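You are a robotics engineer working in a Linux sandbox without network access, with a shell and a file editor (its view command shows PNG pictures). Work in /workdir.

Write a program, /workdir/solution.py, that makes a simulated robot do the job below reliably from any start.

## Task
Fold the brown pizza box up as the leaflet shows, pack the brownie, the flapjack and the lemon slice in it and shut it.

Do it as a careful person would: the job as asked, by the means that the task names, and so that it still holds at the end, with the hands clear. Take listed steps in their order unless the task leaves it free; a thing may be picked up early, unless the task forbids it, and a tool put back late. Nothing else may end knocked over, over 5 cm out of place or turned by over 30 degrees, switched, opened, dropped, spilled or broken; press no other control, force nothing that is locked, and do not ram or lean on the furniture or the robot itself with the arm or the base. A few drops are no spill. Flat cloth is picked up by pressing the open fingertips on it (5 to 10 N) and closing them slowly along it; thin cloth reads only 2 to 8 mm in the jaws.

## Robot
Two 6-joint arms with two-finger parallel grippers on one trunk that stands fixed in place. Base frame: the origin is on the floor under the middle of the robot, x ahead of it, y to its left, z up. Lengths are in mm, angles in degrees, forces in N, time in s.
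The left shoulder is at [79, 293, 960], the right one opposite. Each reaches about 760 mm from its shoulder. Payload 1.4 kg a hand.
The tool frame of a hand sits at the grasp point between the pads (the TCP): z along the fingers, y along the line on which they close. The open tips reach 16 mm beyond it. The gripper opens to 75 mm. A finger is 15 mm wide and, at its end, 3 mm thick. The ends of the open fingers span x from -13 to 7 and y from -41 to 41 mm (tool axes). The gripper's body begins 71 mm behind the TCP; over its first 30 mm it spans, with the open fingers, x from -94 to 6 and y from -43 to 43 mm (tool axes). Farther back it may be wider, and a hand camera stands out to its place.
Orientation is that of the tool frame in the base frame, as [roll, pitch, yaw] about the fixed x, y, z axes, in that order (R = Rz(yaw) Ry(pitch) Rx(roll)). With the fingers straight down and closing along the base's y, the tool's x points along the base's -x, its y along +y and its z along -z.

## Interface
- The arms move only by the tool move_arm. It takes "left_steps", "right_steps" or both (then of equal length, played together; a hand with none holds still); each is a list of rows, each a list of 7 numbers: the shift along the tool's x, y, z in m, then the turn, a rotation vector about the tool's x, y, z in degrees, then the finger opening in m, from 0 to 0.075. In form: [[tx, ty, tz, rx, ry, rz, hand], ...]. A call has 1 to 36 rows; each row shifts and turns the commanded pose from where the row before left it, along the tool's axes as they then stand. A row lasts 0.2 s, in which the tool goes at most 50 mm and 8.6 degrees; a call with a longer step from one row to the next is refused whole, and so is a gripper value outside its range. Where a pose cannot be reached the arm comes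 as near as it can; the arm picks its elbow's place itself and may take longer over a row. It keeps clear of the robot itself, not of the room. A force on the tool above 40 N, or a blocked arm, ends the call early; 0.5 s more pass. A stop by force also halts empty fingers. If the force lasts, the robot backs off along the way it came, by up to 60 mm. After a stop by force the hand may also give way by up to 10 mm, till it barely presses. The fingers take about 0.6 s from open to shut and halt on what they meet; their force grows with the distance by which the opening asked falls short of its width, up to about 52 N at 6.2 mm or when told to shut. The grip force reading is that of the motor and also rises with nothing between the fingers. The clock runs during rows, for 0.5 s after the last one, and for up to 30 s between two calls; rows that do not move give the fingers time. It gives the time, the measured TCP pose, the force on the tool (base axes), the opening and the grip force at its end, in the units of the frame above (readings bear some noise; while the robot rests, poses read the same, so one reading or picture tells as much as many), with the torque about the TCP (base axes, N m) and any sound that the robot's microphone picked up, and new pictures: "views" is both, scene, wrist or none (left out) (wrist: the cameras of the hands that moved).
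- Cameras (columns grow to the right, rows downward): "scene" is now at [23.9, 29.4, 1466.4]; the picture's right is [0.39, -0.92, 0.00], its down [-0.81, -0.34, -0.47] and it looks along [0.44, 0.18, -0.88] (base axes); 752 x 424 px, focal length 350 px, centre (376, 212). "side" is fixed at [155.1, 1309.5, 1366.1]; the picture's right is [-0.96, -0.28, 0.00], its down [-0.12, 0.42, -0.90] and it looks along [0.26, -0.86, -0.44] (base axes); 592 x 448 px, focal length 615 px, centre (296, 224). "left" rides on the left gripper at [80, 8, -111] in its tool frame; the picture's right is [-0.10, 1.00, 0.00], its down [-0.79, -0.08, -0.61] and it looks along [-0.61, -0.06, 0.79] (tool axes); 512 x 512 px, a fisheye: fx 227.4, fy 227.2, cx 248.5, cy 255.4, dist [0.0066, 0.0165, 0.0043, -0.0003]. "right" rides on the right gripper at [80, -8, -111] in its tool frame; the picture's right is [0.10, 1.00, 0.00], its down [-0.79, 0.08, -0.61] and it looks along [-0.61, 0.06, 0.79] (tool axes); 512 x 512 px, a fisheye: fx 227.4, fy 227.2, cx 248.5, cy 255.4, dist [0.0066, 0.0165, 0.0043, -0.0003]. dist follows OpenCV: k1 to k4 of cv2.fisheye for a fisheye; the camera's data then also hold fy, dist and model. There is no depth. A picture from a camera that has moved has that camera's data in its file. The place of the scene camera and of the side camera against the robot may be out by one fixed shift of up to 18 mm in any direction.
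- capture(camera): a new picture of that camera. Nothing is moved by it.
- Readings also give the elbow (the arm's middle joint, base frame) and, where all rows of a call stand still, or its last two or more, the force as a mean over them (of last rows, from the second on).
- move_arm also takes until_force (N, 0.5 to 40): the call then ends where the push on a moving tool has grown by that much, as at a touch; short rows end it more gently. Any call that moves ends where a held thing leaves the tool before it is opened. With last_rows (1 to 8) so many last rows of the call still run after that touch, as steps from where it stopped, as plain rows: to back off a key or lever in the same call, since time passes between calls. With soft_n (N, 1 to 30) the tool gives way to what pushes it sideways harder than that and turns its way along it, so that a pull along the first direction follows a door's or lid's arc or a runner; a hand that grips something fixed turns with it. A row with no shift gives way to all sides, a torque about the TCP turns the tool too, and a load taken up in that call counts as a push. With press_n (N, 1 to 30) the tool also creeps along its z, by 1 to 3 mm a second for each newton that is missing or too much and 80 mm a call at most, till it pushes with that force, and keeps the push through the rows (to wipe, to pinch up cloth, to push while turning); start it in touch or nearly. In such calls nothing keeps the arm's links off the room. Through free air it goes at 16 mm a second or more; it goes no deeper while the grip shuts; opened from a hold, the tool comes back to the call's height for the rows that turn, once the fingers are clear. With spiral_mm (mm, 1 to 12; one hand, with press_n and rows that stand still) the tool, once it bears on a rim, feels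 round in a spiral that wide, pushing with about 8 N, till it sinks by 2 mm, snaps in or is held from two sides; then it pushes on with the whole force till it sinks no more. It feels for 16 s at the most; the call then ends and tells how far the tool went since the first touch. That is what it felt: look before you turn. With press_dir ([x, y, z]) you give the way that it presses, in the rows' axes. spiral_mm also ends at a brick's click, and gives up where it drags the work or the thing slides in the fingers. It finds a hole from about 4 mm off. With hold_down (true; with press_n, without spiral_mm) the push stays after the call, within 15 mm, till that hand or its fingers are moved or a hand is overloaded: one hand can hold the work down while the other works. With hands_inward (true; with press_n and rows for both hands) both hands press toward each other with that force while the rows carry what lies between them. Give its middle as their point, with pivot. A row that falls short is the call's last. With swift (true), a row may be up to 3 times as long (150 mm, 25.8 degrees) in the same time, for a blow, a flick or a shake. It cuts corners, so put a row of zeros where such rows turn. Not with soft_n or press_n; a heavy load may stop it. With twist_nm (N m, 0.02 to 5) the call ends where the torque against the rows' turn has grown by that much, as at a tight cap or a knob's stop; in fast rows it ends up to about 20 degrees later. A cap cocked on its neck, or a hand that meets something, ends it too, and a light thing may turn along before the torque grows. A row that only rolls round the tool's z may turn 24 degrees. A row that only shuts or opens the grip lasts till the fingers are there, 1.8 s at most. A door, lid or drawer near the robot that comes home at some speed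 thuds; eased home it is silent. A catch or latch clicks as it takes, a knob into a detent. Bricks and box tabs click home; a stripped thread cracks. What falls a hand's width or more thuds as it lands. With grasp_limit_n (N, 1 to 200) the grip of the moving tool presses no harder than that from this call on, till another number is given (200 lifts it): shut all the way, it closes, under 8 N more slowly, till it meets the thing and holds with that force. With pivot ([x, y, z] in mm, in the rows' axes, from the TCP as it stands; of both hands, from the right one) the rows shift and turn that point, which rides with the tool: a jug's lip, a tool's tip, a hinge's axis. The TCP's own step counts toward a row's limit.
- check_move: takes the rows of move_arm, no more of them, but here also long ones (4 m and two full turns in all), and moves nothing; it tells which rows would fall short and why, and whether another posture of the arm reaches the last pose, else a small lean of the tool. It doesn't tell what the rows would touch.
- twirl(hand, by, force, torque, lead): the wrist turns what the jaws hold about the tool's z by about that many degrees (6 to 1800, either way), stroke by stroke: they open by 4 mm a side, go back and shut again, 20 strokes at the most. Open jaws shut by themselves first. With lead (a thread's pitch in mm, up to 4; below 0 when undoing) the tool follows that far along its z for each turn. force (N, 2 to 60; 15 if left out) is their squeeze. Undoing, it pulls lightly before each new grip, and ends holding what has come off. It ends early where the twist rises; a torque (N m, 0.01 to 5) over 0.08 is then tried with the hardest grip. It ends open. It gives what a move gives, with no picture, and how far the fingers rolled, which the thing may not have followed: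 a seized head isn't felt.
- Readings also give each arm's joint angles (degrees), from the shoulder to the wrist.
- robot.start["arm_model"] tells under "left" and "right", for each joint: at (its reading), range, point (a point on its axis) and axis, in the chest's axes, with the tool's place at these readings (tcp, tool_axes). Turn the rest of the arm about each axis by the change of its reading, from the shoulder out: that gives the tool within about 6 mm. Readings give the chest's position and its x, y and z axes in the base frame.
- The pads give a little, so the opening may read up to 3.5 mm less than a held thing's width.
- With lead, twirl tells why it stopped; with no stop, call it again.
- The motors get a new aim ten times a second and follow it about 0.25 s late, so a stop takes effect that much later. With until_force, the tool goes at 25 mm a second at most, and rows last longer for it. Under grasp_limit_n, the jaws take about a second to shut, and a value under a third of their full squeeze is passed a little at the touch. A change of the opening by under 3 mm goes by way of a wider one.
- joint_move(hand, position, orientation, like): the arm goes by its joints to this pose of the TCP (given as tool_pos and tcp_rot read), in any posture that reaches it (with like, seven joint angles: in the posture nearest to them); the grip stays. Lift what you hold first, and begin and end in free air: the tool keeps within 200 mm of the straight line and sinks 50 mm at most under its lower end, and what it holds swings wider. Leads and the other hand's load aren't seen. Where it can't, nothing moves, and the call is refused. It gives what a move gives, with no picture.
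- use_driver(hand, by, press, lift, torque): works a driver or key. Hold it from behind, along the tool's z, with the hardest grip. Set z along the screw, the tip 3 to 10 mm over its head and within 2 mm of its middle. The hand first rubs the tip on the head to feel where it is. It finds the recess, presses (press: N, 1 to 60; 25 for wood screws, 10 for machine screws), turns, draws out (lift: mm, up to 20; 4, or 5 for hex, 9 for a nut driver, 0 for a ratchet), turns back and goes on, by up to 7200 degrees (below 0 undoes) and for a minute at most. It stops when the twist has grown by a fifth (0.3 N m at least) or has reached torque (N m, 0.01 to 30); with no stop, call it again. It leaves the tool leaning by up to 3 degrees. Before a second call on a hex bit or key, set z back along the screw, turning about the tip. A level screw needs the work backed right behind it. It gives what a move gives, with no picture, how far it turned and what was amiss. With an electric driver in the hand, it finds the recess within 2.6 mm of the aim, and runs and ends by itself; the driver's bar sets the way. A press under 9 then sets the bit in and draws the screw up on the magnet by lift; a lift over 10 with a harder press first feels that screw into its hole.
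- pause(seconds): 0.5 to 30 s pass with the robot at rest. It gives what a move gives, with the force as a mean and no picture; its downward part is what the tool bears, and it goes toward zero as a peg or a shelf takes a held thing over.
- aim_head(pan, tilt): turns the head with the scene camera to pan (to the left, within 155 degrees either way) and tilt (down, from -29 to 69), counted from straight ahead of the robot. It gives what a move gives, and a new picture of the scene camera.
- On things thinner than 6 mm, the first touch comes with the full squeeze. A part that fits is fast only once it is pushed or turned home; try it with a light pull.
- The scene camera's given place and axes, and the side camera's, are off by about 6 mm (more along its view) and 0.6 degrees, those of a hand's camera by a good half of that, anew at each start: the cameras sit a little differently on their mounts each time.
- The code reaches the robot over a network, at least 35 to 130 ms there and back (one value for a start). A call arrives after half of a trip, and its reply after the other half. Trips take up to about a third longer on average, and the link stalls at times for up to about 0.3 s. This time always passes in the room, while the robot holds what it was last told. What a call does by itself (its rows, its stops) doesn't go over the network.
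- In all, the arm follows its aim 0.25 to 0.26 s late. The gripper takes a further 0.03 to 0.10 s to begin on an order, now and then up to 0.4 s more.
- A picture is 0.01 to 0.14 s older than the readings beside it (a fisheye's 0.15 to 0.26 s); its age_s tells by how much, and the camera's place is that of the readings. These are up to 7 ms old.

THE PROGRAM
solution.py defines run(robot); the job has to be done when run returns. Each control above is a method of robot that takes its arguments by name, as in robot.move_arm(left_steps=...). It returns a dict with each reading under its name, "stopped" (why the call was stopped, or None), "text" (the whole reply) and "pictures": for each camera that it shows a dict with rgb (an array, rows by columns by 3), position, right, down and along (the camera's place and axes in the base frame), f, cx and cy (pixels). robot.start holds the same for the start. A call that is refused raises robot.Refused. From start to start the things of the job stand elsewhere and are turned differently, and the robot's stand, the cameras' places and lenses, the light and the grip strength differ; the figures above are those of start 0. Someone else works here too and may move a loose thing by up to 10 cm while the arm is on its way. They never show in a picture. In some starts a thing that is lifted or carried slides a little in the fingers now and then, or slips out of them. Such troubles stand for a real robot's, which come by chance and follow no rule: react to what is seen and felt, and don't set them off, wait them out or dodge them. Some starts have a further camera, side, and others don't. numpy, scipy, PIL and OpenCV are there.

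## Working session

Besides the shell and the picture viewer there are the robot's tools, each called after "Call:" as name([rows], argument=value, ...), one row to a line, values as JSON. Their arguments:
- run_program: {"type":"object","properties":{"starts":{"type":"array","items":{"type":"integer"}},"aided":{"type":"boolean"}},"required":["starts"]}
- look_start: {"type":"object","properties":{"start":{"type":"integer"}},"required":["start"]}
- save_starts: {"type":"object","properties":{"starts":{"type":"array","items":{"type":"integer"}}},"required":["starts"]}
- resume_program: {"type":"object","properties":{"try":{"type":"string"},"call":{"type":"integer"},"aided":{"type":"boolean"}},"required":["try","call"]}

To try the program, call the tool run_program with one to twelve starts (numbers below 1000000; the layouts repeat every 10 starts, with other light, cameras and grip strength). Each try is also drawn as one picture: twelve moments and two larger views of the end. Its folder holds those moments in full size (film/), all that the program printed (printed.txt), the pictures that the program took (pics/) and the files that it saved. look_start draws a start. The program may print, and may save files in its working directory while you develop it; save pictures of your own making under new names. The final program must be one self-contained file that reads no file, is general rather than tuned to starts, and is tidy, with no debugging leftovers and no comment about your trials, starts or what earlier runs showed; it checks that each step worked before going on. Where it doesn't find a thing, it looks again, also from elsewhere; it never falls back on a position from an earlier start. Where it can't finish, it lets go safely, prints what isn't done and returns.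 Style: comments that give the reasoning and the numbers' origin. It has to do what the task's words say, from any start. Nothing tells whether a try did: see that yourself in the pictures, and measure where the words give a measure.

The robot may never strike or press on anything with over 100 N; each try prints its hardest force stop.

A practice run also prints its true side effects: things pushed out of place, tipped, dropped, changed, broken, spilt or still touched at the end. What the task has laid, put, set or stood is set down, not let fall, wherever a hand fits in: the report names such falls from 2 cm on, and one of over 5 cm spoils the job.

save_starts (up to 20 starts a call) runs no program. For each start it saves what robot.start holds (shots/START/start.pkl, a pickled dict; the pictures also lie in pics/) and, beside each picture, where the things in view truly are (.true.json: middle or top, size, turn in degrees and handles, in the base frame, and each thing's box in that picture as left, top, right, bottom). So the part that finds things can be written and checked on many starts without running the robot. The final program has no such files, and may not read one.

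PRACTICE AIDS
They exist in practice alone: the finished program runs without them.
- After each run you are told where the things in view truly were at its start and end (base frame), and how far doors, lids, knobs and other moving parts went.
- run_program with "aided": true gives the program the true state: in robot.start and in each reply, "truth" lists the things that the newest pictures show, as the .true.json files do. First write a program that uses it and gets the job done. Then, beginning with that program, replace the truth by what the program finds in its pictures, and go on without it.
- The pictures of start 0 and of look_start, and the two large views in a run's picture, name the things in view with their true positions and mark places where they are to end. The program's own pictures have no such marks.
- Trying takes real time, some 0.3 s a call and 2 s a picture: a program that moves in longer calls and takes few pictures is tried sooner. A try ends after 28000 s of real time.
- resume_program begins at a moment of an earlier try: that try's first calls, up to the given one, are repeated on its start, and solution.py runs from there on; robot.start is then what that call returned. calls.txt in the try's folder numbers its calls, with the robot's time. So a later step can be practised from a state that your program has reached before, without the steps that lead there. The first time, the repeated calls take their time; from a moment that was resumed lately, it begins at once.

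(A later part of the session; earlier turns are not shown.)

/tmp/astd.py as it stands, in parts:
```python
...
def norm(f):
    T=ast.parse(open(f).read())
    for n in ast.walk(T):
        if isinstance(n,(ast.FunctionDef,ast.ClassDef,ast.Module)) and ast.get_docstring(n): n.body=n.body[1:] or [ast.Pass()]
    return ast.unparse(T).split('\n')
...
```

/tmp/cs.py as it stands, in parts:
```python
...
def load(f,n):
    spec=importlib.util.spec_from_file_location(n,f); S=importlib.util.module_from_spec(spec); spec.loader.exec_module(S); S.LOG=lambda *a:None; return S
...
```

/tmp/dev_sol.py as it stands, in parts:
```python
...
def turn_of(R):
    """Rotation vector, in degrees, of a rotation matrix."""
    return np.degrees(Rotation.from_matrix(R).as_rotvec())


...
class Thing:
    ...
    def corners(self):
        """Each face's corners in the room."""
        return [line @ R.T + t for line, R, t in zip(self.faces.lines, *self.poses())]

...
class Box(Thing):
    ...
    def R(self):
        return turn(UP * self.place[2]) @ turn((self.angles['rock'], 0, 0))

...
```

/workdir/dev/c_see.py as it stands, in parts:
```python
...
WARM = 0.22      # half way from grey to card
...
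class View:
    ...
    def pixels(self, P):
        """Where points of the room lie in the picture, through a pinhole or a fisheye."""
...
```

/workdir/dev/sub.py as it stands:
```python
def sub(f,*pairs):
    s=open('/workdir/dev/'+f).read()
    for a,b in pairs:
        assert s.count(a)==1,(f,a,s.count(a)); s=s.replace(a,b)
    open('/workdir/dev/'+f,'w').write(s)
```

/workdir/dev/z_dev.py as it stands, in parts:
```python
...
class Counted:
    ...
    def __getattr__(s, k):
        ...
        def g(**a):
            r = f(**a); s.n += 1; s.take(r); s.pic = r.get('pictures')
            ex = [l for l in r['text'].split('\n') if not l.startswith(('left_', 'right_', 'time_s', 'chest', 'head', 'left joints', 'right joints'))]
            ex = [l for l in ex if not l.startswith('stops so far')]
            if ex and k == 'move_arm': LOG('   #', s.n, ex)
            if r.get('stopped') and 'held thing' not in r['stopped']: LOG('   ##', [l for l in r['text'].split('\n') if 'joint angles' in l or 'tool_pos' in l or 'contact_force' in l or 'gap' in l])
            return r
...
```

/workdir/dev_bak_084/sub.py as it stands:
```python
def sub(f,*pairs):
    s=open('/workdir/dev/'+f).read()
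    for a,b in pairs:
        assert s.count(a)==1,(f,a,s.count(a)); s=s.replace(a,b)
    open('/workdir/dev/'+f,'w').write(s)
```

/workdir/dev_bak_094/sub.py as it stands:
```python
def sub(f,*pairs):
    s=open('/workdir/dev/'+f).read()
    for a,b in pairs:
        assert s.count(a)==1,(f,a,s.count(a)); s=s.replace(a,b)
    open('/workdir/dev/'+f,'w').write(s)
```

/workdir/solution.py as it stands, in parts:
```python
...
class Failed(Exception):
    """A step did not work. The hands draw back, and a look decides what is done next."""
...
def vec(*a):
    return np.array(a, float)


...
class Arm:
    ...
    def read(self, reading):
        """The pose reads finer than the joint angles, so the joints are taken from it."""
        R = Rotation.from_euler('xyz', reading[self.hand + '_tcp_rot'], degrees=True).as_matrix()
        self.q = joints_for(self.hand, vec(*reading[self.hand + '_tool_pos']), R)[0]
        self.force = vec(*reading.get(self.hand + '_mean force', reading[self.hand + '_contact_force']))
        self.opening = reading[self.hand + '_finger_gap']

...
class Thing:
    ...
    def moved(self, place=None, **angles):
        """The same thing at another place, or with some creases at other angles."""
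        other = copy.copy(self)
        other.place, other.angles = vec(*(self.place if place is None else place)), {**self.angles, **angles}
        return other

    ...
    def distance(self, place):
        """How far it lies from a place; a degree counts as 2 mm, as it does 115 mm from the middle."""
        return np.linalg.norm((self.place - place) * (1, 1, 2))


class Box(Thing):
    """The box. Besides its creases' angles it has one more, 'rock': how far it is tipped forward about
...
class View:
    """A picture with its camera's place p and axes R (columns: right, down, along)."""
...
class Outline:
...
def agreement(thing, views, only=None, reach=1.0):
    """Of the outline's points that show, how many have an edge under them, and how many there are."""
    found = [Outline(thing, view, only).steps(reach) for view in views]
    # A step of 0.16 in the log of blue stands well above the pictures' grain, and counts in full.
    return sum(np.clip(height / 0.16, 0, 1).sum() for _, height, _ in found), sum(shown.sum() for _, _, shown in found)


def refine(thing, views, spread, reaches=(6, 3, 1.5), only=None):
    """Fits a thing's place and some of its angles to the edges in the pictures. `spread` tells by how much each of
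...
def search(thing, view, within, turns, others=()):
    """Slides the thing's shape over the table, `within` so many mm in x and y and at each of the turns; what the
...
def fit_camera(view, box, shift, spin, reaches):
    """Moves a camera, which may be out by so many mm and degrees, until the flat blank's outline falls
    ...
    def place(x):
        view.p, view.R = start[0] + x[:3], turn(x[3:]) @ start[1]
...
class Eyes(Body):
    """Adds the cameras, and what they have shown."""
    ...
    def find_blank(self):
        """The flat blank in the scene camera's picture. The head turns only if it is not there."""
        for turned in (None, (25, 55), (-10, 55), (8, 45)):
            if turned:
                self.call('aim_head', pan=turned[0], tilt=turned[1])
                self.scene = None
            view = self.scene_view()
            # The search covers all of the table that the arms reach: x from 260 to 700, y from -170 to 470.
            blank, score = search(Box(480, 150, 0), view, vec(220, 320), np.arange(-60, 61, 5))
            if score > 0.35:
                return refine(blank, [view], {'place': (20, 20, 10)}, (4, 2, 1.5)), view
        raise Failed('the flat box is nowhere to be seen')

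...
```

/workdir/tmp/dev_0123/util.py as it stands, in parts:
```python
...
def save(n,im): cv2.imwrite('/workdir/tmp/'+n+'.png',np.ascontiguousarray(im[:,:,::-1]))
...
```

View /workdir/tmp/s503.png

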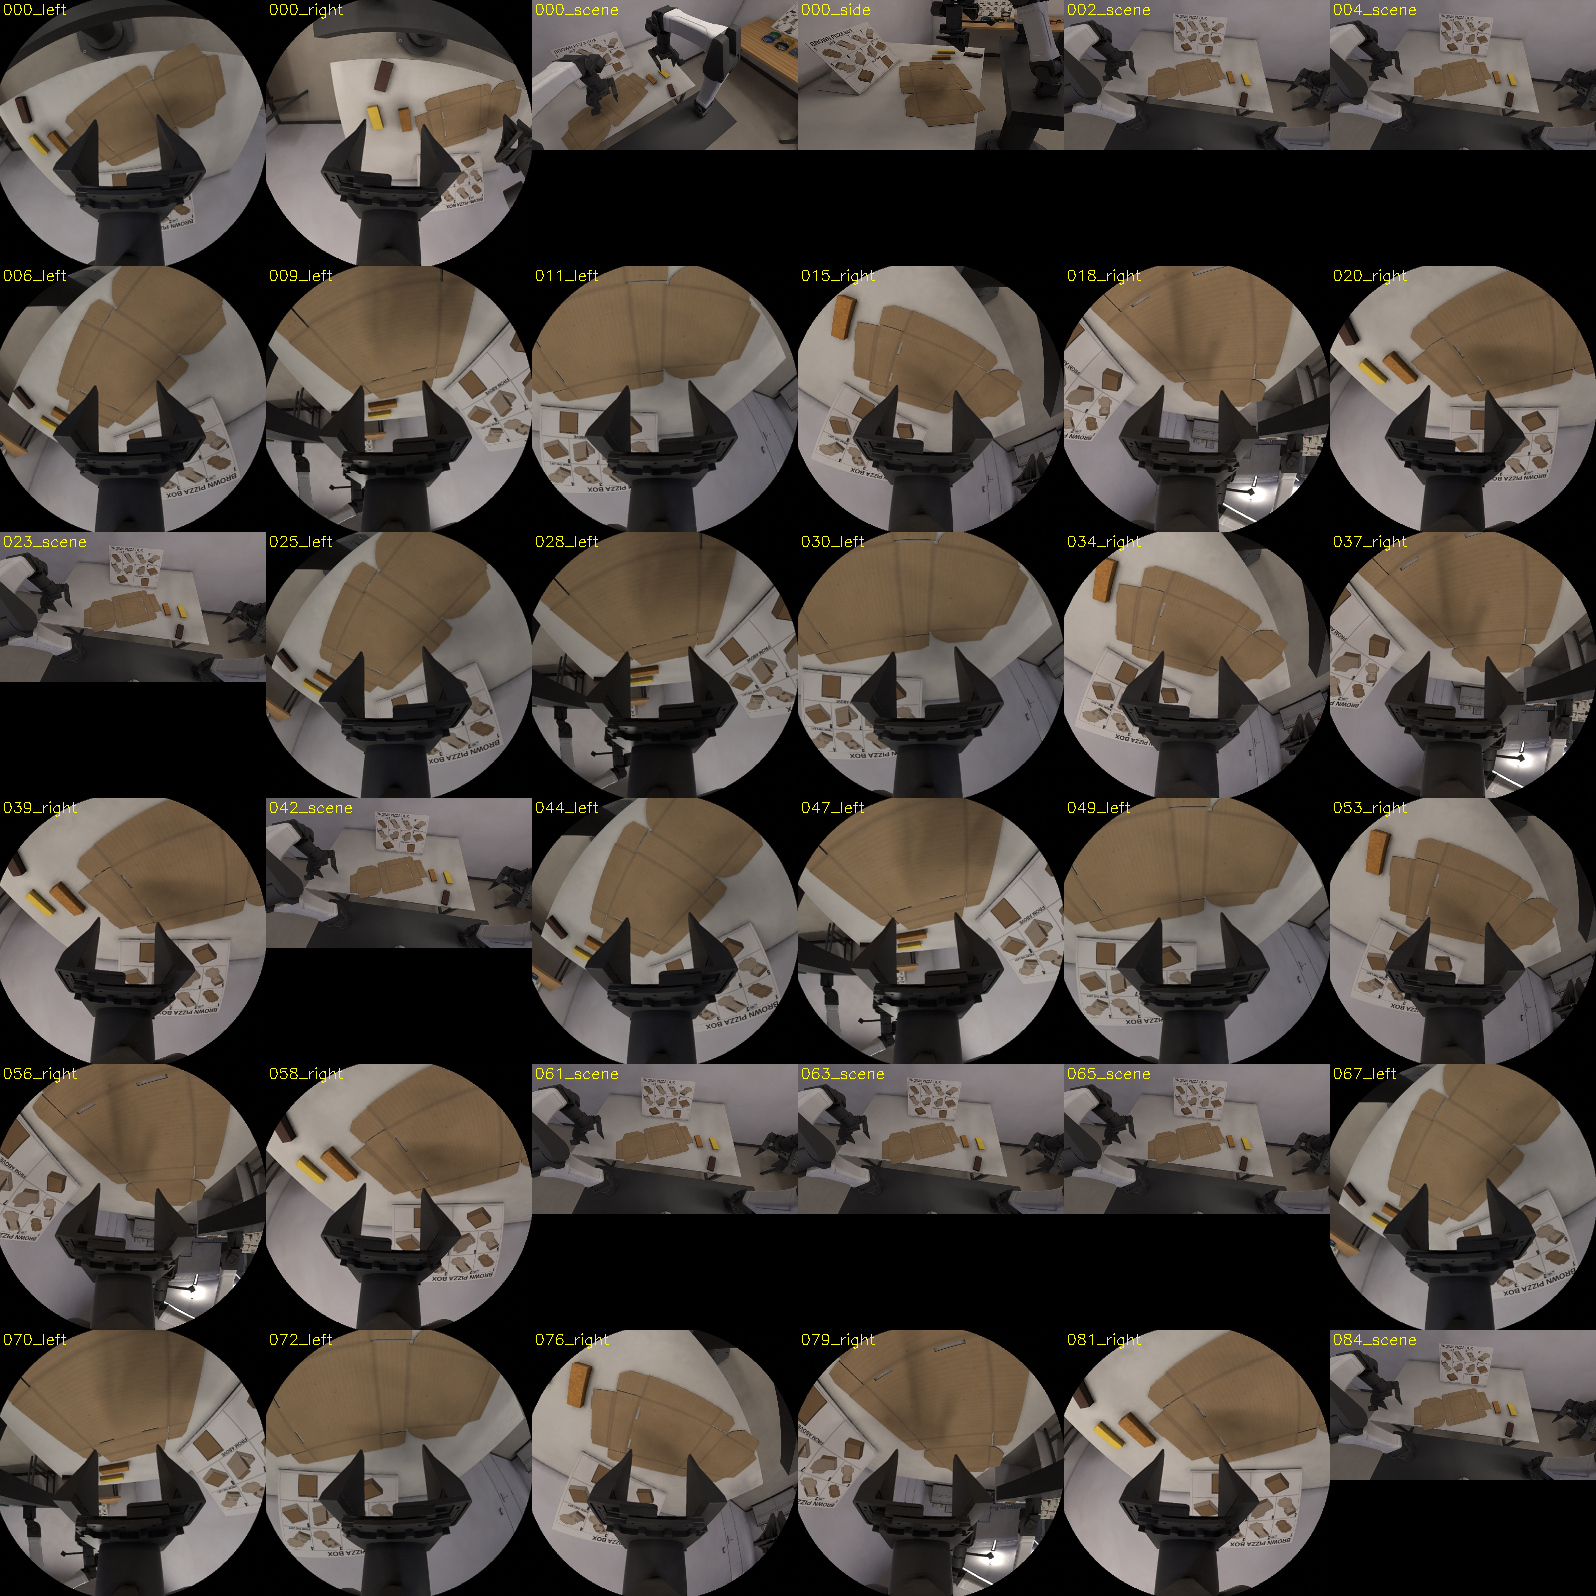

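```bash
cd /workdir && cat runs/094_start503/pics/004_scene.json | head -40 | tr -d ' \n'; echo; cat runs/094_start503/pics/006_left.json | tr -d ' \n'; echo; grep -n "^class View" -A62 solution.py; grep -n "def scene_view" -A28 solution.py; grep -n "^def search" -A40 solution.py;  grep -n "^def refine" -A45 solution.py; grep -n "def distance" -A8 solution.py
```

```text
{"position":[34.7,11.2,1471.6],"right":[0.1375,-0.9905,0.0],"down":[-0.8404,-0.1166,-0.5292],"along":[0.5242,0.0728,-0.8485],"f":294.0,"cx":376.0,"cy":212.0,"age_s":0.033}
{"position":[333.0,184.8,1008.7],"right":[0.5044,0.8635,-0.0062],"down":[0.6307,-0.3635,0.6856],"along":[0.5898,-0.3497,-0.728],"f":227.4,"cx":248.5,"cy":255.4,"fy":227.2,"dist":[0.0066,0.0165,0.0043,-0.0003],"model":"fisheye","age_s":0.17}
519:class View:
520-    """A picture with its camera's place p and axes R (columns: right, down, along)."""
521-
522-    def __init__(self, picture):
523-        self.lens = {k: v for k, v in picture.items() if k in ('f', 'fy', 'cx', 'cy', 'dist')}
524-        self.lens['cx'] -= 0.5       # the arrays count from a pixel's middle, the lens from its corner
525-        self.lens['cy'] -= 0.9
526-        self.p = vec(*picture['position'])
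527-        self.R = Rotation.from_matrix(np.c_[picture['right'], picture['down'], picture['along']]).as_matrix()
528-        self.rgb = gaussian_filter(np.asarray(picture['rgb'], np.float32), (0.6, 0.6, 0))
529-        # Most bright things in view (table, wall, leaflet) are grey, which tells the exposure and the colour cast.
530-        logs = np.log(self.rgb + 4)
531-        logs -= np.median(logs[logs[..., 2] > np.percentile(logs[..., 2], 85)], 0)
532-        self.blue, self.hue = logs[..., 2], logs[..., :1] - logs[..., :0:-1]
533-        self.warmth = self.hue[..., 0]
534-        dark = (self.blue < -0.8) & (self.warmth < 0.15)      # the hands, and what is in their way
535-        self.robot = cv2.dilate(cv2.morphologyEx(dark.astype(np.float32), cv2.MORPH_OPEN, np.ones((3, 3))), np.ones((5, 5)))
536-
537-    def coloured(self, name):
538-        """Where the picture has a thing's colour."""
539-        hue = gaussian_filter(self.hue, (0.8, 0.8, 0))
540-        off = {n: unlike(hue, c) for n, c in COLOURS.items()}
541-        # Card that blurs into the table has the hue of the brownie's underside, but is lighter;
542-        # card in the shade has that of the lemon slice's, but is darker.
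543-        for n, card in (('brownie', self.blue > -1.1), ('lemon slice', self.blue < -1.3)):
544-            off[n] = np.minimum(off[n], unlike(hue, UNDERSIDES[n]) + card)
545-        return np.float32((off[name] == np.min(list(off.values()), 0)) & (off[name] < 0.3))
546-
547-    def pixels(self, P):
548-        """Where points of the room lie in the picture, through a pinhole or a fisheye."""
549-        x, y, z = np.moveaxis((P - self.p) @ self.R, -1, 0)
550-        L = self.lens
551-        if 'dist' in L:
552-            r = np.hypot(x, y) + 1e-9
553-            t = np.arctan2(r, z)
554-            s = t * np.polyval([*L['dist'][::-1], 1], t * t) / r
555-        else:
556-            s = 1 / np.maximum(z, 1e-3)
557-        return np.stack([L['cx'] + L['f'] * x * s, L['cy'] + L.get('fy', L['f']) * y * s], -1)
558-
559-    def ray(self, u, v):
560-        """The direction in the room that a pixel looks in."""
561-        L = self.lens
562-        x, y = (u - L['cx']) / L['f'], (v - L['cy']) / L.get('fy', L['f'])
563-        if 'dist' not in L:
564-            return self.R @ unit((x, y, 1))
565-        t = r = np.hypot(x, y) + 1e-9
566-        for _ in range(12):
567-            t = r / np.polyval([*L['dist'][::-1], 1], t * t)
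568-        return self.R @ vec(np.sin(t) * x / r, np.sin(t) * y / r, np.cos(t))
569-
570-    def shows(self, uv):
571-        """Whether pixels lie inside the picture; a fisheye's is round."""
572-        h, w = self.warmth.shape
573-        ok = (uv[..., 0] > 4) & (uv[..., 0] < w - 5) & (uv[..., 1] > 4) & (uv[..., 1] < h - 5)
574-        if 'dist' in self.lens:
575-            ok &= np.hypot(uv[..., 0] - self.lens['cx'], uv[..., 1] - self.lens['cy']) < 248
576-        return ok
577-
578-
579-def sample(image, uv):
580-    """An image's values between its pixels."""
581-    return map_coordinates(image, [uv[..., 1], uv[..., 0]], order=1, mode='nearest')
899:    def scene_view(self):
900-        """A picture from the head's camera, placed as the survey has found it."""
901-        view = View(self.call('capture', camera='scene')['pictures']['scene'])
902-        view.p, view.R = self.scene or (view.p, view.R)
903-        return view
904-
905-    def park_way(self, hand):
906-        """Beside the shoulder, out of the other arm's way and out of the scene camera's view of the work."""
907-        p = vec(270, 430 * SIDE[hand], 960)
908-        return Way(p, hand_axes(hand, p, 5), speed=45, free=True)
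909-
910-    def park(self, *hands):
911-        self.move(**{h: self.park_way(h) for h in hands})
912-
913-    def look_way(self, hand, p, out=5.0, aside=0.0, roll=0.0):
914-        """Open fingers over p, so that the camera sees what lies there; nearer and more aslant if need be."""
915-        for lean in np.arange(out, 60, 2):
916-            R = hand_axes(hand, p, lean, aside, roll)
917-            if self.arms[hand].solve(p, R)[1] > 14:
918-                break
919-            p = p - 8 * outward(hand, p)
920-        return Way(p, R, 75, speed=45, free=True)
921-
922-    def find_blank(self):
923-        """The flat blank in the scene camera's picture. The head turns only if it is not there."""
924-        for turned in (None, (25, 55), (-10, 55), (8, 45)):
925-            if turned:
926-                self.call('aim_head', pan=turned[0], tilt=turned[1])
927-                self.scene = None
719:def search(thing, view, within, turns, others=()):
720-    """Slides the thing's shape over the table, `within` so many mm in x and y and at each of the turns; what the
721-    `others` hide is left out. Returns the best place and a score of 1 at most: how much of a 12 mm rim inside its
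722-    outline is dark or brown, and outside it is not, times the share of its middle that has its colour."""
723-    size = 12 * CELL + max(np.linalg.norm(P[:, :2] - thing.place[:2], axis=1).max() + 1.5 * (P[:, 2].max() - TABLE)
724-                           for P in thing.corners())
725-    low = thing.place[:2] - size
726-    P, uv, shown = from_above(view, low - within, low + 2 * size + within)
727-    solid = np.float32((view.warmth > WARM) | (view.blue < -0.55))
728-    if thing.name == 'card':      # cakes count as part of the box, since they may lie in it
729-        own = np.float32(view.warmth > WARM)
730-    else:                         # for a cake, card and the other cakes count as ground
731-        own = view.coloured(thing.name)
732-        ground = sum(view.coloured(n) for n in ('card', *CAKES) if n != thing.name)
733-        solid *= 1 - cv2.morphologyEx(ground, cv2.MORPH_OPEN, np.ones((5, 5)))
734-    shown &= sample(view.robot * (1 - cv2.dilate(own, np.ones((9, 9)))), uv) < 0.5
735-    for other in others:
736-        shown &= ~shadow(other, view, low - within, shown.shape, 6)
737-    solid, own = (2 * sample(solid, uv) - 1) * shown, np.where(shown, sample(own, uv), 0.3)
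738-
739-    def mean(image, weight):
740-        return cv2.matchTemplate(np.float32(image), np.float32(weight / abs(weight).sum()), cv2.TM_CCORR)
741-    best = (-np.inf, None)
742-    for spin in turns:
743-        mask = shadow(thing.moved(thing.place + (0, 0, spin)), view, low, (int(2 * size / CELL),) * 2).astype(np.uint8)
744-        inside, outside = (cv2.distanceTransform(m, cv2.DIST_L2, 3) * CELL for m in (mask, 1 - mask))
745-        rim = np.where(mask, inside < 13, -1.0 * (outside < 13))
746-        score = mean(solid, rim) * np.minimum(1.4 * mean(own, 1.0 * (inside > 9)), 1)
747-        row, column = np.unravel_index(score.argmax(), score.shape)
748-        if score.max() > best[0]:
749-            best = score.max(), thing.moved(thing.place + (*(vec(column, row) * CELL - within), spin))
750-    return best[1], best[0]
751-
752-
753-def shows_underside(cake, view):
754-    """Whether a cake's upper face is clearly nearer in colour to its underside than to its top."""
755-    face = np.stack(np.meshgrid(np.arange(-40, 41, 5), np.arange(-12, 13, 4), CAKE[2]), -1).reshape(-1, 3)
756-    uv = view.pixels(vec(*cake.place[:2], cake.floor) + face @ turn(UP * cake.place[2]).T)
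757-    own = sample(view.coloured(cake.name), uv) + 1e-6      # a wall may hide part of it
758-    hue = vec(*(np.average(sample(view.hue[..., k], uv), weights=own) for k in (0, 1)))
759-    return cake.name in UNDERSIDES and unlike(hue, UNDERSIDES[cake.name]) < 0.8 * unlike(hue, COLOURS[cake.name])
648:def refine(thing, views, spread, reaches=(6, 3, 1.5), only=None):
649-    """Fits a thing's place and some of its angles to the edges in the pictures. `spread` tells by how much each of
650-    them may be off: 'place' (x, y, yaw), or a crease. Each round looks for edges within fewer pixels (`reaches`);
651-    `only` limits it to some of the faces."""
652-    names = [n for n in spread if n != 'place']
653-    start = np.r_[thing.place, [thing.angles[n] for n in names]]
654-    size = np.r_[spread['place'], [spread[n] for n in names]]
655-
656-    def posed(x):
657-        return thing.moved(x[:3], **dict(zip(names, x[3:])))
658-    x = start
659-    for reach in reaches:
660-        marks = []
661-        for view in views:
662-            line = Outline(posed(x), view, only)
663-            found, height, _ = line.steps(reach)
664-            ok = height > 0.1
665-            marks.append((view, line.sides[ok], line.pick[ok], found[ok], line.m[ok] * np.where(line.clear[ok], 1, 0.5)[:, None]))
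666-
667-        def misfit(x):
668-            now = posed(x)
669-            return np.concatenate([np.sum((view.pixels(rims(now, sides, pick)) - found) * m, 1)
670-                                   for view, sides, pick, found, m in marks] + [(x - start) / size])
671-        x = least_squares(misfit, x, loss='cauchy', f_scale=max(0.5, reach / 4), x_scale=size, max_nfev=25).x
672-        x = x.clip(start - 6 * size, start + 6 * size)      # an angle that the picture hardly shows would run away
673-    return posed(x)
674-
675-
676-def scan(box, views, name, least=0):
677-    """Tries a crease at all angles, the front and the back wall together with the creases that hang on
678-    them. The likeliest few are fitted, and that is kept whose edges are then best seen."""
679-    lids = [dict(back=a, lid=b) for a in range(0, 96, 6) for b in range(0, 97, 4)]
680-    # Unless the inner wall is right in, the front wall springs back by 40 degrees or more.
681-    tries = {'front': [dict(front=a, top=b / 2, inner=b / 2) for a in range(0, 51, 5) for b in range(0, 121, 10)]
682-             + [dict(front=90, top=80, inner=100)],
683-             'back': [angles for angles in lids if sum(angles.values()) < 100],      # a lid that is open
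684-             'lid': lids                                                             # or one that may be shut
685-             }.get(name, [{name: a} for a in range(least, 88 if 'side' in name else 125 if 'ear' in name else 100, 3)])
686-
687-    def merit(box, reach=1.5):
688-        hits, count = agreement(box, views, family(next(iter(tries[0]))), reach)
689-        return hits - 0.45 * count      # a point without an edge costs nearly as much as one with an edge gains
690-    boxes = [box.moved(**angles) for angles in tries]
691-    if len(tries[0]) > 1:
692-        spread = {'place': (3, 3, 2), **dict.fromkeys(tries[0], 5.0)}
693-        boxes = [refine(b, views, spread, (4, 2)) for b in sorted(boxes, key=lambda b: merit(b, 4))[-5:]]
434:    def distance(self, place):
435-        """How far it lies from a place; a degree counts as 2 mm, as it does 115 mm from the middle."""
436-        return np.linalg.norm((self.place - place) * (1, 1, 2))
437-
438-
439-class Box(Thing):
440-    """The box. Besides its creases' angles it has one more, 'rock': how far it is tipped forward about
441-    the foot of its front wall."""
442-    faces = Faces([line for _, _, _, line in PANELS.values()], CARD, 5.0)
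```

```bash
cd /workdir && cat > /tmp/r503.py <<'E'
import sys, json, copy; sys.path.insert(0,'/workdir')
import numpy as np
from PIL import Image
from solution_094 import *
def V(n, run='094_start503'):
    d=json.load(open(f'runs/{run}/pics/{n}.json')); d['rgb']=np.array(Image.open(f'runs/{run}/pics/{n}.png').convert('RGB')); return View(d)
if __name__=='__main__':
  boxes=[]
  for n in ('004','023','042','061','065','084'):
    v=V(n+'_scene'); b,s=search(Box(480,150,0),v,vec(220,320),np.arange(-60,61,5))
    r=refine(b,[v],{'place':(20,20,10)},(4,2,1.5)); boxes.append(r)
    print(n,b.place.round(1),round(s,2),r.place.round(1), agreement(r,[v]))
  for box,names in zip([boxes[0],boxes[1],boxes[2],boxes[4]],(('006_left','009_left','011_left','015_right','018_right','020_right'),('025_left','028_left','030_left','034_right','037_right','039_right'),('044_left','047_left','049_left','053_right','056_right','058_right'),('067_left','070_left','072_left','076_right','079_right','081_right'))):
    for n in names:
        view=V(n); out=[]
        for blank in (box, search(box, view, vec(75,75), np.arange(-12,13,3))[0]):
            seen=copy.copy(view); info=fit_camera(seen,blank,20,6,(22,14,8,5,3)); h,c=agreement(blank,[seen])
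            out.append((info is not None, round(h/c,2), blank.place.round(0).tolist(), round(np.linalg.norm(seen.p-view.p))))
        print(n,out)
E
time python3 /tmp/r503.py; grep -n "^def finger_end" -A28 solution.py
```

```text
004 [476.  82.  20.] 0.42 [473.6  83.3  22.3] (np.float32(234.10794), np.int64(338))
023 [488.  85.  25.] 0.42 [483.7  87.5  22.8] (np.float32(190.92905), np.int64(344))
042 [485.  67.  20.] 0.42 [488.2  68.1  21.9] (np.float32(200.0082), np.int64(344))
061 [488.  85.  25.] 0.42 [483.7  87.5  22.9] (np.float32(190.89586), np.int64(344))
065 [485.  67.  20.] 0.42 [488.2  68.1  21.9] (np.float32(199.34476), np.int64(344))
084 [485.  67.  20.] 0.42 [488.3  68.1  21.9] (np.float32(198.27213), np.int64(344))
006_left [(True, np.float64(0.89), [474.0, 83.0, 22.0], 35), (True, np.float64(0.89), [468.0, 59.0, 25.0], 20)]
009_left [(True, np.float64(0.95), [474.0, 83.0, 22.0], 34), (True, np.float64(0.95), [471.0, 8.0, 22.0], 64)]
011_left [(True, np.float64(0.99), [474.0, 83.0, 22.0], 30), (True, np.float64(0.99), [501.0, 56.0, 31.0], 44)]
015_right [(True, np.float64(0.93), [474.0, 83.0, 22.0], 13), (True, np.float64(0.93), [465.0, 80.0, 25.0], 3)]
018_right [(True, np.float64(0.88), [474.0, 83.0, 22.0], 7), (True, np.float64(0.88), [465.0, 98.0, 25.0], 16)]
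020_right [(True, np.float64(1.0), [474.0, 83.0, 22.0], 24), (True, np.float64(1.0), [459.0, 59.0, 28.0], 17)]
025_left [(True, np.float64(0.89), [484.0, 87.0, 23.0], 44), (True, np.float64(0.89), [469.0, 60.0, 26.0], 19)]
028_left [(True, np.float64(0.94), [484.0, 87.0, 23.0], 43), (True, np.float64(0.94), [472.0, 12.0, 20.0], 62)]
030_left [(True, np.float64(0.99), [484.0, 87.0, 23.0], 38), (True, np.float64(0.99), [499.0, 51.0, 29.0], 43)]
034_right [(True, np.float64(0.93), [484.0, 87.0, 23.0], 21), (True, np.float64(0.93), [463.0, 81.0, 26.0], 3)]
037_right [(True, np.float64(0.88), [484.0, 87.0, 23.0], 18), (True, np.float64(0.88), [469.0, 96.0, 26.0], 17)]
039_right [(True, np.float64(1.0), [484.0, 87.0, 23.0], 30), (True, np.float64(1.0), [466.0, 60.0, 26.0], 12)]
044_left [(True, np.float64(0.88), [488.0, 68.0, 22.0], 44), (True, np.float64(0.88), [470.0, 59.0, 28.0], 22)]
047_left [(True, np.float64(0.97), [488.0, 68.0, 22.0], 44), (True, np.float64(0.97), [464.0, 11.0, 22.0], 59)]
049_left [(True, np.float64(0.98), [488.0, 68.0, 22.0], 35), (True, np.float64(0.98), [500.0, 50.0, 31.0], 47)]
053_right [(True, np.float64(0.93), [488.0, 68.0, 22.0], 16), (True, np.float64(0.93), [461.0, 80.0, 25.0], 5)]
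056_right [(True, np.float64(0.89), [488.0, 68.0, 22.0], 23), (True, np.float64(0.89), [464.0, 92.0, 25.0], 11)]
058_right [(True, np.float64(1.0), [488.0, 68.0, 22.0], 24), (True, np.float64(1.0), [458.0, 59.0, 28.0], 15)]
067_left [(True, np.float64(0.89), [488.0, 68.0, 22.0], 44), (True, np.float64(0.89), [470.0, 59.0, 28.0], 22)]
070_left [(True, np.float64(0.97), [488.0, 68.0, 22.0], 44), (True, np.float64(0.97), [464.0, 11.0, 22.0], 59)]
072_left [(True, np.float64(0.98), [488.0, 68.0, 22.0], 34), (True, np.float64(0.98), [497.0, 50.0, 31.0], 44)]
076_right [(True, np.float64(0.93), [488.0, 68.0, 22.0], 16), (True, np.float64(0.93), [464.0, 80.0, 25.0], 4)]
079_right [(True, np.float64(0.87), [488.0, 68.0, 22.0], 23), (True, np.float64(0.87), [464.0, 92.0, 25.0], 11)]
081_right [(True, np.float64(1.0), [488.0, 68.0, 22.0], 24), (True, np.float64(1.0), [458.0, 59.0, 28.0], 15)]
801:def finger_end(view, guess):
802-    """The pixel where a finger ends, or None. It is the topmost point of a dark shape that comes up from below.
803-    Each mm that the camera is out on its mount shifts it by 1.5 pixels, so a wide look comes before the fine one."""
804-    for step in (0.5, 0.25):
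805-        uv = guess + step * np.stack(np.meshgrid(np.arange(-56, 56), np.arange(-44, 68)), -1)
806-        grey = sample(view.rgb[..., 0], uv)
807-        dark, light = np.percentile(grey[-30:], 4), np.median(grey[:40])
808-        shape = grey < (dark + light) / 2
809-        label = cv2.connectedComponents(shape.astype(np.uint8))[1]
810-        if light < 1.7 * dark or not shape[-1].any():
811-            return None
812-        shape = label == np.bincount(label[-1][shape[-1]]).argmax()
813-        top = np.nonzero(shape.any(1))[0][0]
814-        if not 4 <= top <= 96:
815-            return None
816-        guess = vec(uv[top:top + 4, :, 0][shape[top:top + 4]].mean(), uv[top, 0, 1])
817-    return guess
818-
819-
820-def tip_offset(view, p, R, gap):
821-    """How far the fingers' ends lie from where the camera's data put them (tool axes), or None.
822-    Of each end the camera sees the corner at x = 7."""
823-    half = gap / 2 + 1.5
824-    guesses = [view.pixels(p + R @ vec(7, s * half, 16)) for s in (-1, 1)]
825-    ends = [finger_end(view, guess) for guess in guesses]
826-    # Both are off alike, unless one has merged with something dark. 15 pixels allow for a camera 18 mm too near or far.
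827-    if any(end is None for end in ends) or np.linalg.norm(np.diff(np.subtract(ends, guesses), axis=0)) > 15:
828-        return None
829-    rays = [view.ray(*end) for end in ends]
real	0m12.493s
user	0m11.477s
sys	0m0.292s
```

```bash
cd /workdir && cat > /tmp/rall.py <<'E'
import sys, json, copy, glob, os; sys.path.insert(0,'/workdir'); sys.path.insert(0,'/tmp')
os.environ['OMP_NUM_THREADS']='1'; os.environ['OPENBLAS_NUM_THREADS']='1'
from r503 import *
from multiprocessing import Pool
def one(run):
    sc=sorted(glob.glob(f'runs/{run}/pics/*_scene.json'))[2:4]
    if len(sc)<2: return
    out=[]
    for f in sc:
        v=V(os.path.basename(f)[:-5],run); b,s=search(Box(480,150,0),v,vec(220,320),np.arange(-60,61,5))
        r=refine(b,[v],{'place':(20,20,10)},(4,2,1.5)); h,c=agreement(r,[v]); out.append((s,r,h/c,v))
    v=out[0][3]
    return run, round(v.lens['f']), round(float(out[0][0]),2), round(float(out[1][0]),2), round(out[0][1].distance(out[1][1].place),1), round(float(out[0][2]),2), round(float(out[1][2]),2)
if __name__=='__main__':
    runs=[os.path.basename(r) for b in ('082','083','084','085','090','094') for r in sorted(glob.glob(f'runs/{b}_start*'))]
    with Pool(os.cpu_count()) as p:
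        rs=[r for r in p.map(one,runs) if r]
    for r in sorted(rs,key=lambda r:r[2]): print(*r)
E
nproc; time timeout 200 python3 /tmp/rall.py | awk 'NR<=22 || $5>3'; grep -l "do not find" runs/0[89]*/printed.txt; grep -H "sliding the box" runs/0[89]*/printed.txt | cut -c1-170; grep -n "^WARM" solution.py; grep -n "^def fit_camera" -A26 solution.py
```

```text
2
094_start503 294 0.42 0.42 11.0 0.69 0.56
083_start4614 288 0.53 0.53 0.1 0.75 0.75
084_start204 337 0.53 0.53 0.1 0.83 0.82
090_start405 343 0.54 0.53 1.2 0.89 0.89
082_start103 330 0.55 0.54 0.0 0.92 0.92
082_start108 323 0.55 0.55 0.3 0.73 0.73
085_start42451 330 0.55 0.55 0.1 0.93 0.93
083_start13527 333 0.56 0.56 0.0 0.83 0.83
083_start2412 324 0.56 0.56 0.1 0.92 0.92
084_start2412 324 0.56 0.56 0.0 0.92 0.92
090_start404 274 0.56 0.56 0.1 0.85 0.85
083_start3513 290 0.57 0.57 0.0 0.89 0.89
084_start208 313 0.57 0.56 0.3 0.74 0.73
090_start403 304 0.57 0.57 0.1 0.91 0.92
083_start8018 335 0.58 0.58 0.0 0.86 0.86
085_start64673 264 0.58 0.58 0.1 0.93 0.93
085_start97906 335 0.58 0.58 0.1 0.92 0.92
084_start203 337 0.59 0.59 0.0 0.92 0.92
084_start206 320 0.59 0.58 0.0 0.82 0.81
082_start111 350 0.6 0.6 0.0 0.93 0.93
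084_start202 295 0.6 0.61 0.0 0.92 0.92
084_start207 261 0.61 0.61 0.1 0.92 0.92
082_start100 348 0.68 0.68 4.9 0.81 0.86
runs/081_start75/printed.txt
runs/083_start2412/printed.txt
runs/094_start503/printed.txt
runs/080_start73/printed.txt:folding the ears in: sliding the box did not work
runs/080_start73/printed.txt:folding the ears in: sliding the box did not work
runs/080_start73/printed.txt:folding the ears in: sliding the box did not work
runs/080_start73/printed.txt:folding the ears in: sliding the box did not work
runs/083_start6816/printed.txt:sliding the box: a move was cut short: stopped in row 12 (right hand): the force on the tool passed its limit at 40 N (the readings are fro
runs/094_start503/printed.txt:sliding the box: a move was cut short: stopped in row 13 (right hand): the force on the tool passed its limit at 40 N (the readings are from
511:WARM = 0.22      # half way from grey to card
775:def fit_camera(view, box, shift, spin, reaches):
776-    """Moves a camera, which may be out by so many mm and degrees, until the flat blank's outline falls
777-    on its picture. Returns the fit's information matrix, or None where the outline is not there."""
778-    prior = np.repeat((shift, spin), 3) / 0.3      # against a scatter of 0.3 pixels
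779-    start, x = (view.p, view.R), np.zeros(6)
780-
781-    def place(x):
782-        view.p, view.R = start[0] + x[:3], turn(x[3:]) @ start[1]
783-    for reach in reaches:
784-        line = Outline(box, view)
785-        found, height, _ = line.steps(reach)
786-        ok = height > 0.15
787-        P = rims(box, line.sides[ok], line.pick[ok])
788-
789-        def misfit(x):
790-            place(x)
791-            return np.r_[np.sum((view.pixels(P) - found[ok]) * line.m[ok], 1), x / prior]
792-        fit = least_squares(misfit, x, loss='cauchy', f_scale=max(0.5, reach / 6))
793-        x = fit.x
794-        place(x)
795-    if np.sum(abs(fit.fun[:-6]) < 0.7) < max(70, 0.65 * ok.sum()):
796-        place(np.zeros(6))
797-        return None
798-    return fit.jac.T @ fit.jac
799-
800-
801-def finger_end(view, guess):
real	0m41.410s
user	1m11.966s
sys	0m1.928s
```

```bash
cd /workdir && cat > /tmp/o503.py <<'E'
import sys; sys.path.insert(0,'/tmp')
from r503 import *
v=V('004_scene'); b,s=search(Box(480,150,0),v,vec(220,320),np.arange(-60,61,5)); r=refine(b,[v],{'place':(20,20,10)},(4,2,1.5))
T=Box(457,71,22)
def draw(img,box,view,col):
    for P in box.corners():
        uv=(view.pixels(P)-(200,120))*4+1.5
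        cv2.polylines(img,[np.int32(cv2.convexHull(np.float32(uv)))],True,col,1)
im=cv2.resize(np.uint8(v.rgb[120:320,200:520]),None,fx=4,fy=4,interpolation=cv2.INTER_CUBIC)
draw(im,r,v,(255,0,0)); draw(im,T,v,(0,255,0))
w=cv2.resize(np.uint8(np.stack([(v.warmth>WARM)*255,v.robot*255,(v.blue<-0.55)*255],-1)[120:320,200:520]),None,fx=2,fy=2,interpolation=cv2.INTER_NEAREST)
w=np.hstack([w,np.zeros_like(w)])
Image.fromarray(np.vstack([im,w])).save('tmp/o503.png')
for reaches in ((12,6,3,2),(22,14,8,5,3,2)):
  for shift,spin in ((15,.8),(25,1.0)):
    for box in (T,r):
      s=copy.copy(v); ok=fit_camera(s,box,shift,spin,reaches) is not None
      print(reaches,shift,box.place.round(),ok,(s.p-v.p).round(1),turn_of(s.R@v.R.T).round(2),agreement(box,[s]))
E
python3 /tmp/o503.py; cat runs/083_start2412/printed.txt | head -3;  cat runs/081_start75/printed.txt | head -3
```

```text
(12, 6, 3, 2) 15 [457.  71.  22.] True [ -4.6   2.1 -22.2] [ 0.1   0.51 -0.47] (np.float32(304.88983), np.int64(334))
(12, 6, 3, 2) 15 [474.  83.  22.] True [ 12.3  12.2 -22.2] [ 0.1   0.5  -0.17] (np.float32(304.88257), np.int64(334))
(12, 6, 3, 2) 25 [457.  71.  22.] True [ -4.6   2.2 -22.2] [ 0.09  0.51 -0.47] (np.float32(304.89014), np.int64(334))
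(12, 6, 3, 2) 25 [474.  83.  22.] True [ 12.3  12.2 -22.2] [ 0.09  0.5  -0.17] (np.float32(304.8839), np.int64(334))
(22, 14, 8, 5, 3, 2) 15 [457.  71.  22.] True [ -4.5   2.2 -22.2] [ 0.09  0.51 -0.47] (np.float32(304.90155), np.int64(334))
(22, 14, 8, 5, 3, 2) 15 [474.  83.  22.] True [ 12.3  12.3 -22.2] [ 0.09  0.51 -0.17] (np.float32(304.90973), np.int64(334))
(22, 14, 8, 5, 3, 2) 25 [457.  71.  22.] True [ -4.5   2.2 -22.2] [ 0.09  0.51 -0.48] (np.float32(304.9088), np.int64(334))
(22, 14, 8, 5, 3, 2) 25 [474.  83.  22.] True [ 12.3  12.3 -22.2] [ 0.09  0.51 -0.17] (np.float32(304.91113), np.int64(334))
find the box: the hand cameras do not find the flat box
find the box: the hand cameras do not find the flat box
find the box: the hand cameras do not find the flat box
find the box: the hand cameras do not find the flat box
packing the brownie: INDUCED drop (2, (-50, -135), -30)
The box is folded, packed and shut.
```

View /workdir/tmp/o503.png

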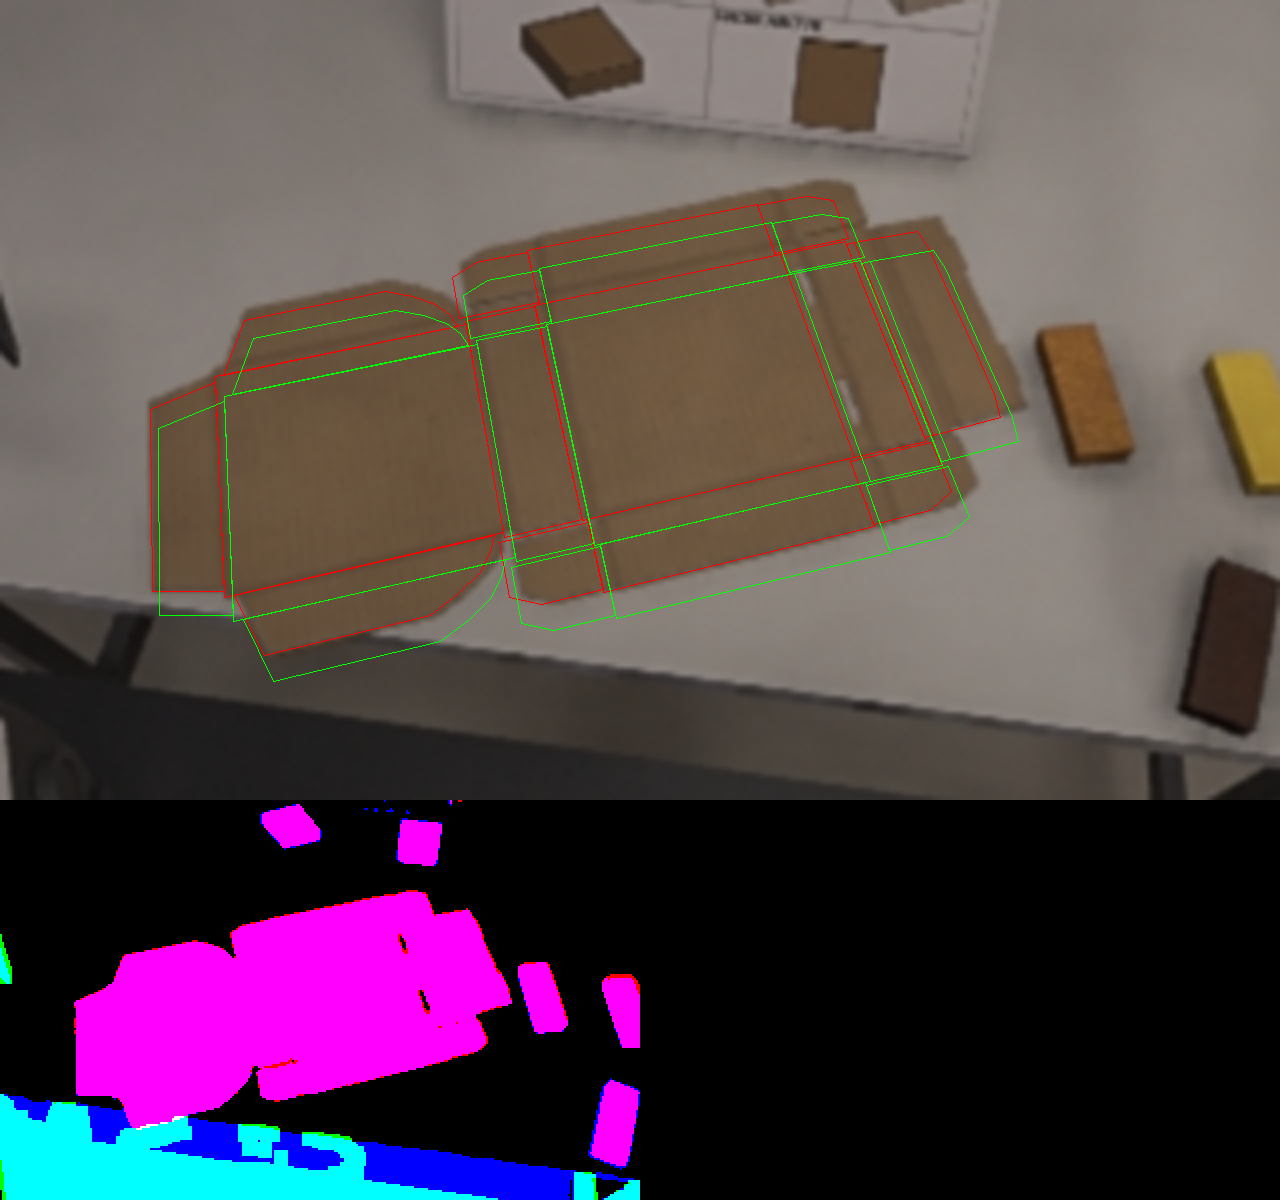

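```bash
cd /workdir/dev && grep -n "def find_blank" *.py && PYTHONPATH=.:$PYTHONPATH python3 - <<'E'
from sub import sub
import glob
f=[g for g in glob.glob('*.py') if 'def find_blank' in open(g).read()][0]
sub(f,("""            if score > 0.35:
                return refine(blank, [view], {'place': (20, 20, 10)}, (4, 2, 1.5)), view
""","""            blank, seen = refine(blank, [view], {'place': (20, 20, 10)}, (4, 2, 1.5)), copy.copy(view)
            # The camera may sit 25 mm higher or lower than it reads. The blank then looks 3 % too small or too large and
            # has no one best place. So the camera is fitted to it, and the level part of that shift is given to the blank.
            if fit_camera(seen, blank, 15, 0.8, (12, 6, 3, 2)) is not None or score > 0.35:
                return blank.moved(blank.place - (seen.p - view.p) * (1, 1, 0)), view
"""))
E
cd /workdir && ./mkfinal && cp solution.py /tmp/solution_095.py && cat > /tmp/rall2.py <<'E'
import sys, json, copy, glob, os; sys.path.insert(0,'/workdir'); sys.path.insert(0,'/tmp')
os.environ['OMP_NUM_THREADS']='1'; os.environ['OPENBLAS_NUM_THREADS']='1'
import numpy as np
from PIL import Image
from solution_095 import *
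from multiprocessing import Pool
TRUE={0:(458,228,-4),1:(496,136,2),2:(497,46,17),3:(457,71,22),4:(389,133,-11),5:(479,292,21),6:(492,44,18),7:(444,280,12),8:(457,251,-16),9:(522,115,9)}
def V(f):
    d=json.load(open(f)); d['rgb']=np.array(Image.open(f[:-5]+'.png').convert('RGB')); return View(d)
class Fake:
    def __init__(s,v): s.v=v
    def call(s,*a,**k): raise Failed('turn')
    def scene_view(s): return s.v
def one(run):
    sc=sorted(glob.glob(f'runs/{run}/pics/*_scene.json'))[2:(8 if run.endswith('503') else 4)]
    bs=[Eyes.find_blank(Fake(V(f)))[0] for f in sc]
    return run, round(max(bs[0].distance(b.place) for b in bs),1), (bs[0].place-TRUE[int(run[-1])]).round(1)
if __name__=='__main__':
    runs=[os.path.basename(r) for b in ('082','083','084','085','090','094') for r in sorted(glob.glob(f'runs/{b}_start*'))]
    with Pool(2) as p: rs=p.map(one,runs)
    for r in sorted(rs,key=lambda r:-r[1])[:10]: print(*r)
    print([r for r in rs if r[0].endswith('503')]); e=np.array([r[2] for r in rs]); print(e.std(0), abs(e).max(0))
    # pictures without a flat blank must be refused
    for run in runs[-6:]:
        try: print(run, Eyes.find_blank(Fake(V(sorted(glob.glob(f'runs/{run}/pics/*_scene.json'))[-1])))[0].place)
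        except Failed as w: print(run,'refused',w)
E
time timeout 250 python3 /tmp/rall2.py
```

```text
d_job0.py:74:    def find_blank(self):
2320 solution.py
181:        q = q + self.way * (PLAY + np.where(self.way > 0, self.drag[1], self.drag[0]))
630:        fitting = (inner > WARM) & np.where(self.clear[:, None], inner - outer > 0.15, outer > WARM)
094_start503 4.3 [4.3 0.1 0.3]
083_start6816 0.8 [ 2.9 -5.4  0.1]
090_start401 0.6 [-5.9  4.6 -0.2]
082_start105 0.5 [13.4  9.4 -0. ]
083_start3513 0.5 [15.7  7.9  0.4]
090_start403 0.5 [-4.3 -2.1  0.4]
094_start502 0.5 [-0.7  8.7 -0.7]
084_start201 0.4 [ 3.2  5.6 -0.3]
084_start208 0.4 [ 6.2  4.2 -0.7]
085_start31340 0.4 [ -2.1 -10.   -0.1]
[('094_start503', np.float64(4.3), array([4.3, 0.1, 0.3]))]
[7.12787832 6.98845775 0.48284618] [23.5 16.2  1.2]
094_start506 refused turn
094_start507 [449.53043544  52.81440998  22.5279734 ]
094_start508 refused turn
094_start509 refused turn
094_start510 refused turn
094_start518 refused turn
real	0m39.180s
user	1m9.154s
sys	0m1.423s
```

```bash
cd /workdir && python3 - <<'E'
import glob, cv2, numpy as np, os
fs = [f for f in sorted(glob.glob('runs/094_start503/pics/*.png')) if 84<=int(os.path.basename(f)[:3])][:48]
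ims=[]
for f in fs:
    im=cv2.imread(f)
    if im.shape[0]!=im.shape[1]: im=im[60:400,180:560]
    c=cv2.resize(im,(200,200))
    cv2.putText(c,os.path.basename(f)[:-4],(2,14),0,0.5,(0,255,255),1); ims.append(c)
while len(ims)%8: ims.append(np.zeros_like(ims[0]))
cv2.imwrite('tmp/s503.png',np.vstack([np.hstack(ims[i:i+8]) for i in range(0,len(ims),8)]))
E
sed -n 110,200p runs/094_start503/calls.txt | tr '\n' ';' | sed 's/move_arm/m/g'
```

```text
110 211.9 s m;111 211.9 s capture;112 218.0 s m;113 218.1 s capture;114 223.2 s m;115 226.7 s m;116 226.8 s capture;117 230.2 s m;118 231.9 s m;119 233.1 s m;120 234.3 s m;121 236.0 s m;122 237.4 s m;123 241.0 s m;124 243.5 s m;125 246.9 s m;126 250.3 s m;127 252.4 s m;128 254.2 s m;129 255.3 s m;130 257.1 s m;131 258.5 s m;132 262.1 s m;133 263.9 s m;134 266.7 s m;135 270.1 s m;136 272.6 s m;137 274.2 s m;138 275.1 s m;139 276.1 s m;140 277.2 s m;141 278.2 s m;142 288.7 s pause;143 291.1 s m;144 294.7 s m;145 297.4 s m;146 300.4 s m;147 302.9 s m;148 303.0 s capture;149 305.9 s m;150 309.3 s m;151 315.7 s m;152 315.7 s capture;153 319.2 s m;154 320.9 s m;155 322.1 s m;156 323.2 s m;157 324.4 s m;158 326.3 s m;159 327.7 s m;160 331.3 s m;161 333.1 s m;162 335.8 s m;163 339.2 s m;164 341.8 s m;165 343.3 s m;166 344.3 s m;167 345.2 s m;168 355.8 s pause;169 358.0 s m;170 361.1 s m;171 363.9 s m;172 370.1 s m;173 372.8 s m;174 372.9 s capture;175 375.9 s m;176 379.7 s m;177 379.8 s capture;178 382.6 s m;179 385.7 s m;180 390.3 s m;181 395.6 s m;182 398.4 s m;183 398.5 s capture;184 401.7 s m;185 405.2 s m;186 405.3 s capture;187 408.1 s m;188 410.5 s m;189 412.5 s m;190 415.6 s m;191 417.4 s m;192 417.5 s capture;193 420.7 s m;194 424.7 s m;195 424.7 s capture;196 428.4 s m;197 431.4 s m;198 432.6 s m;199 433.7 s m;200 435.0 s m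;
```

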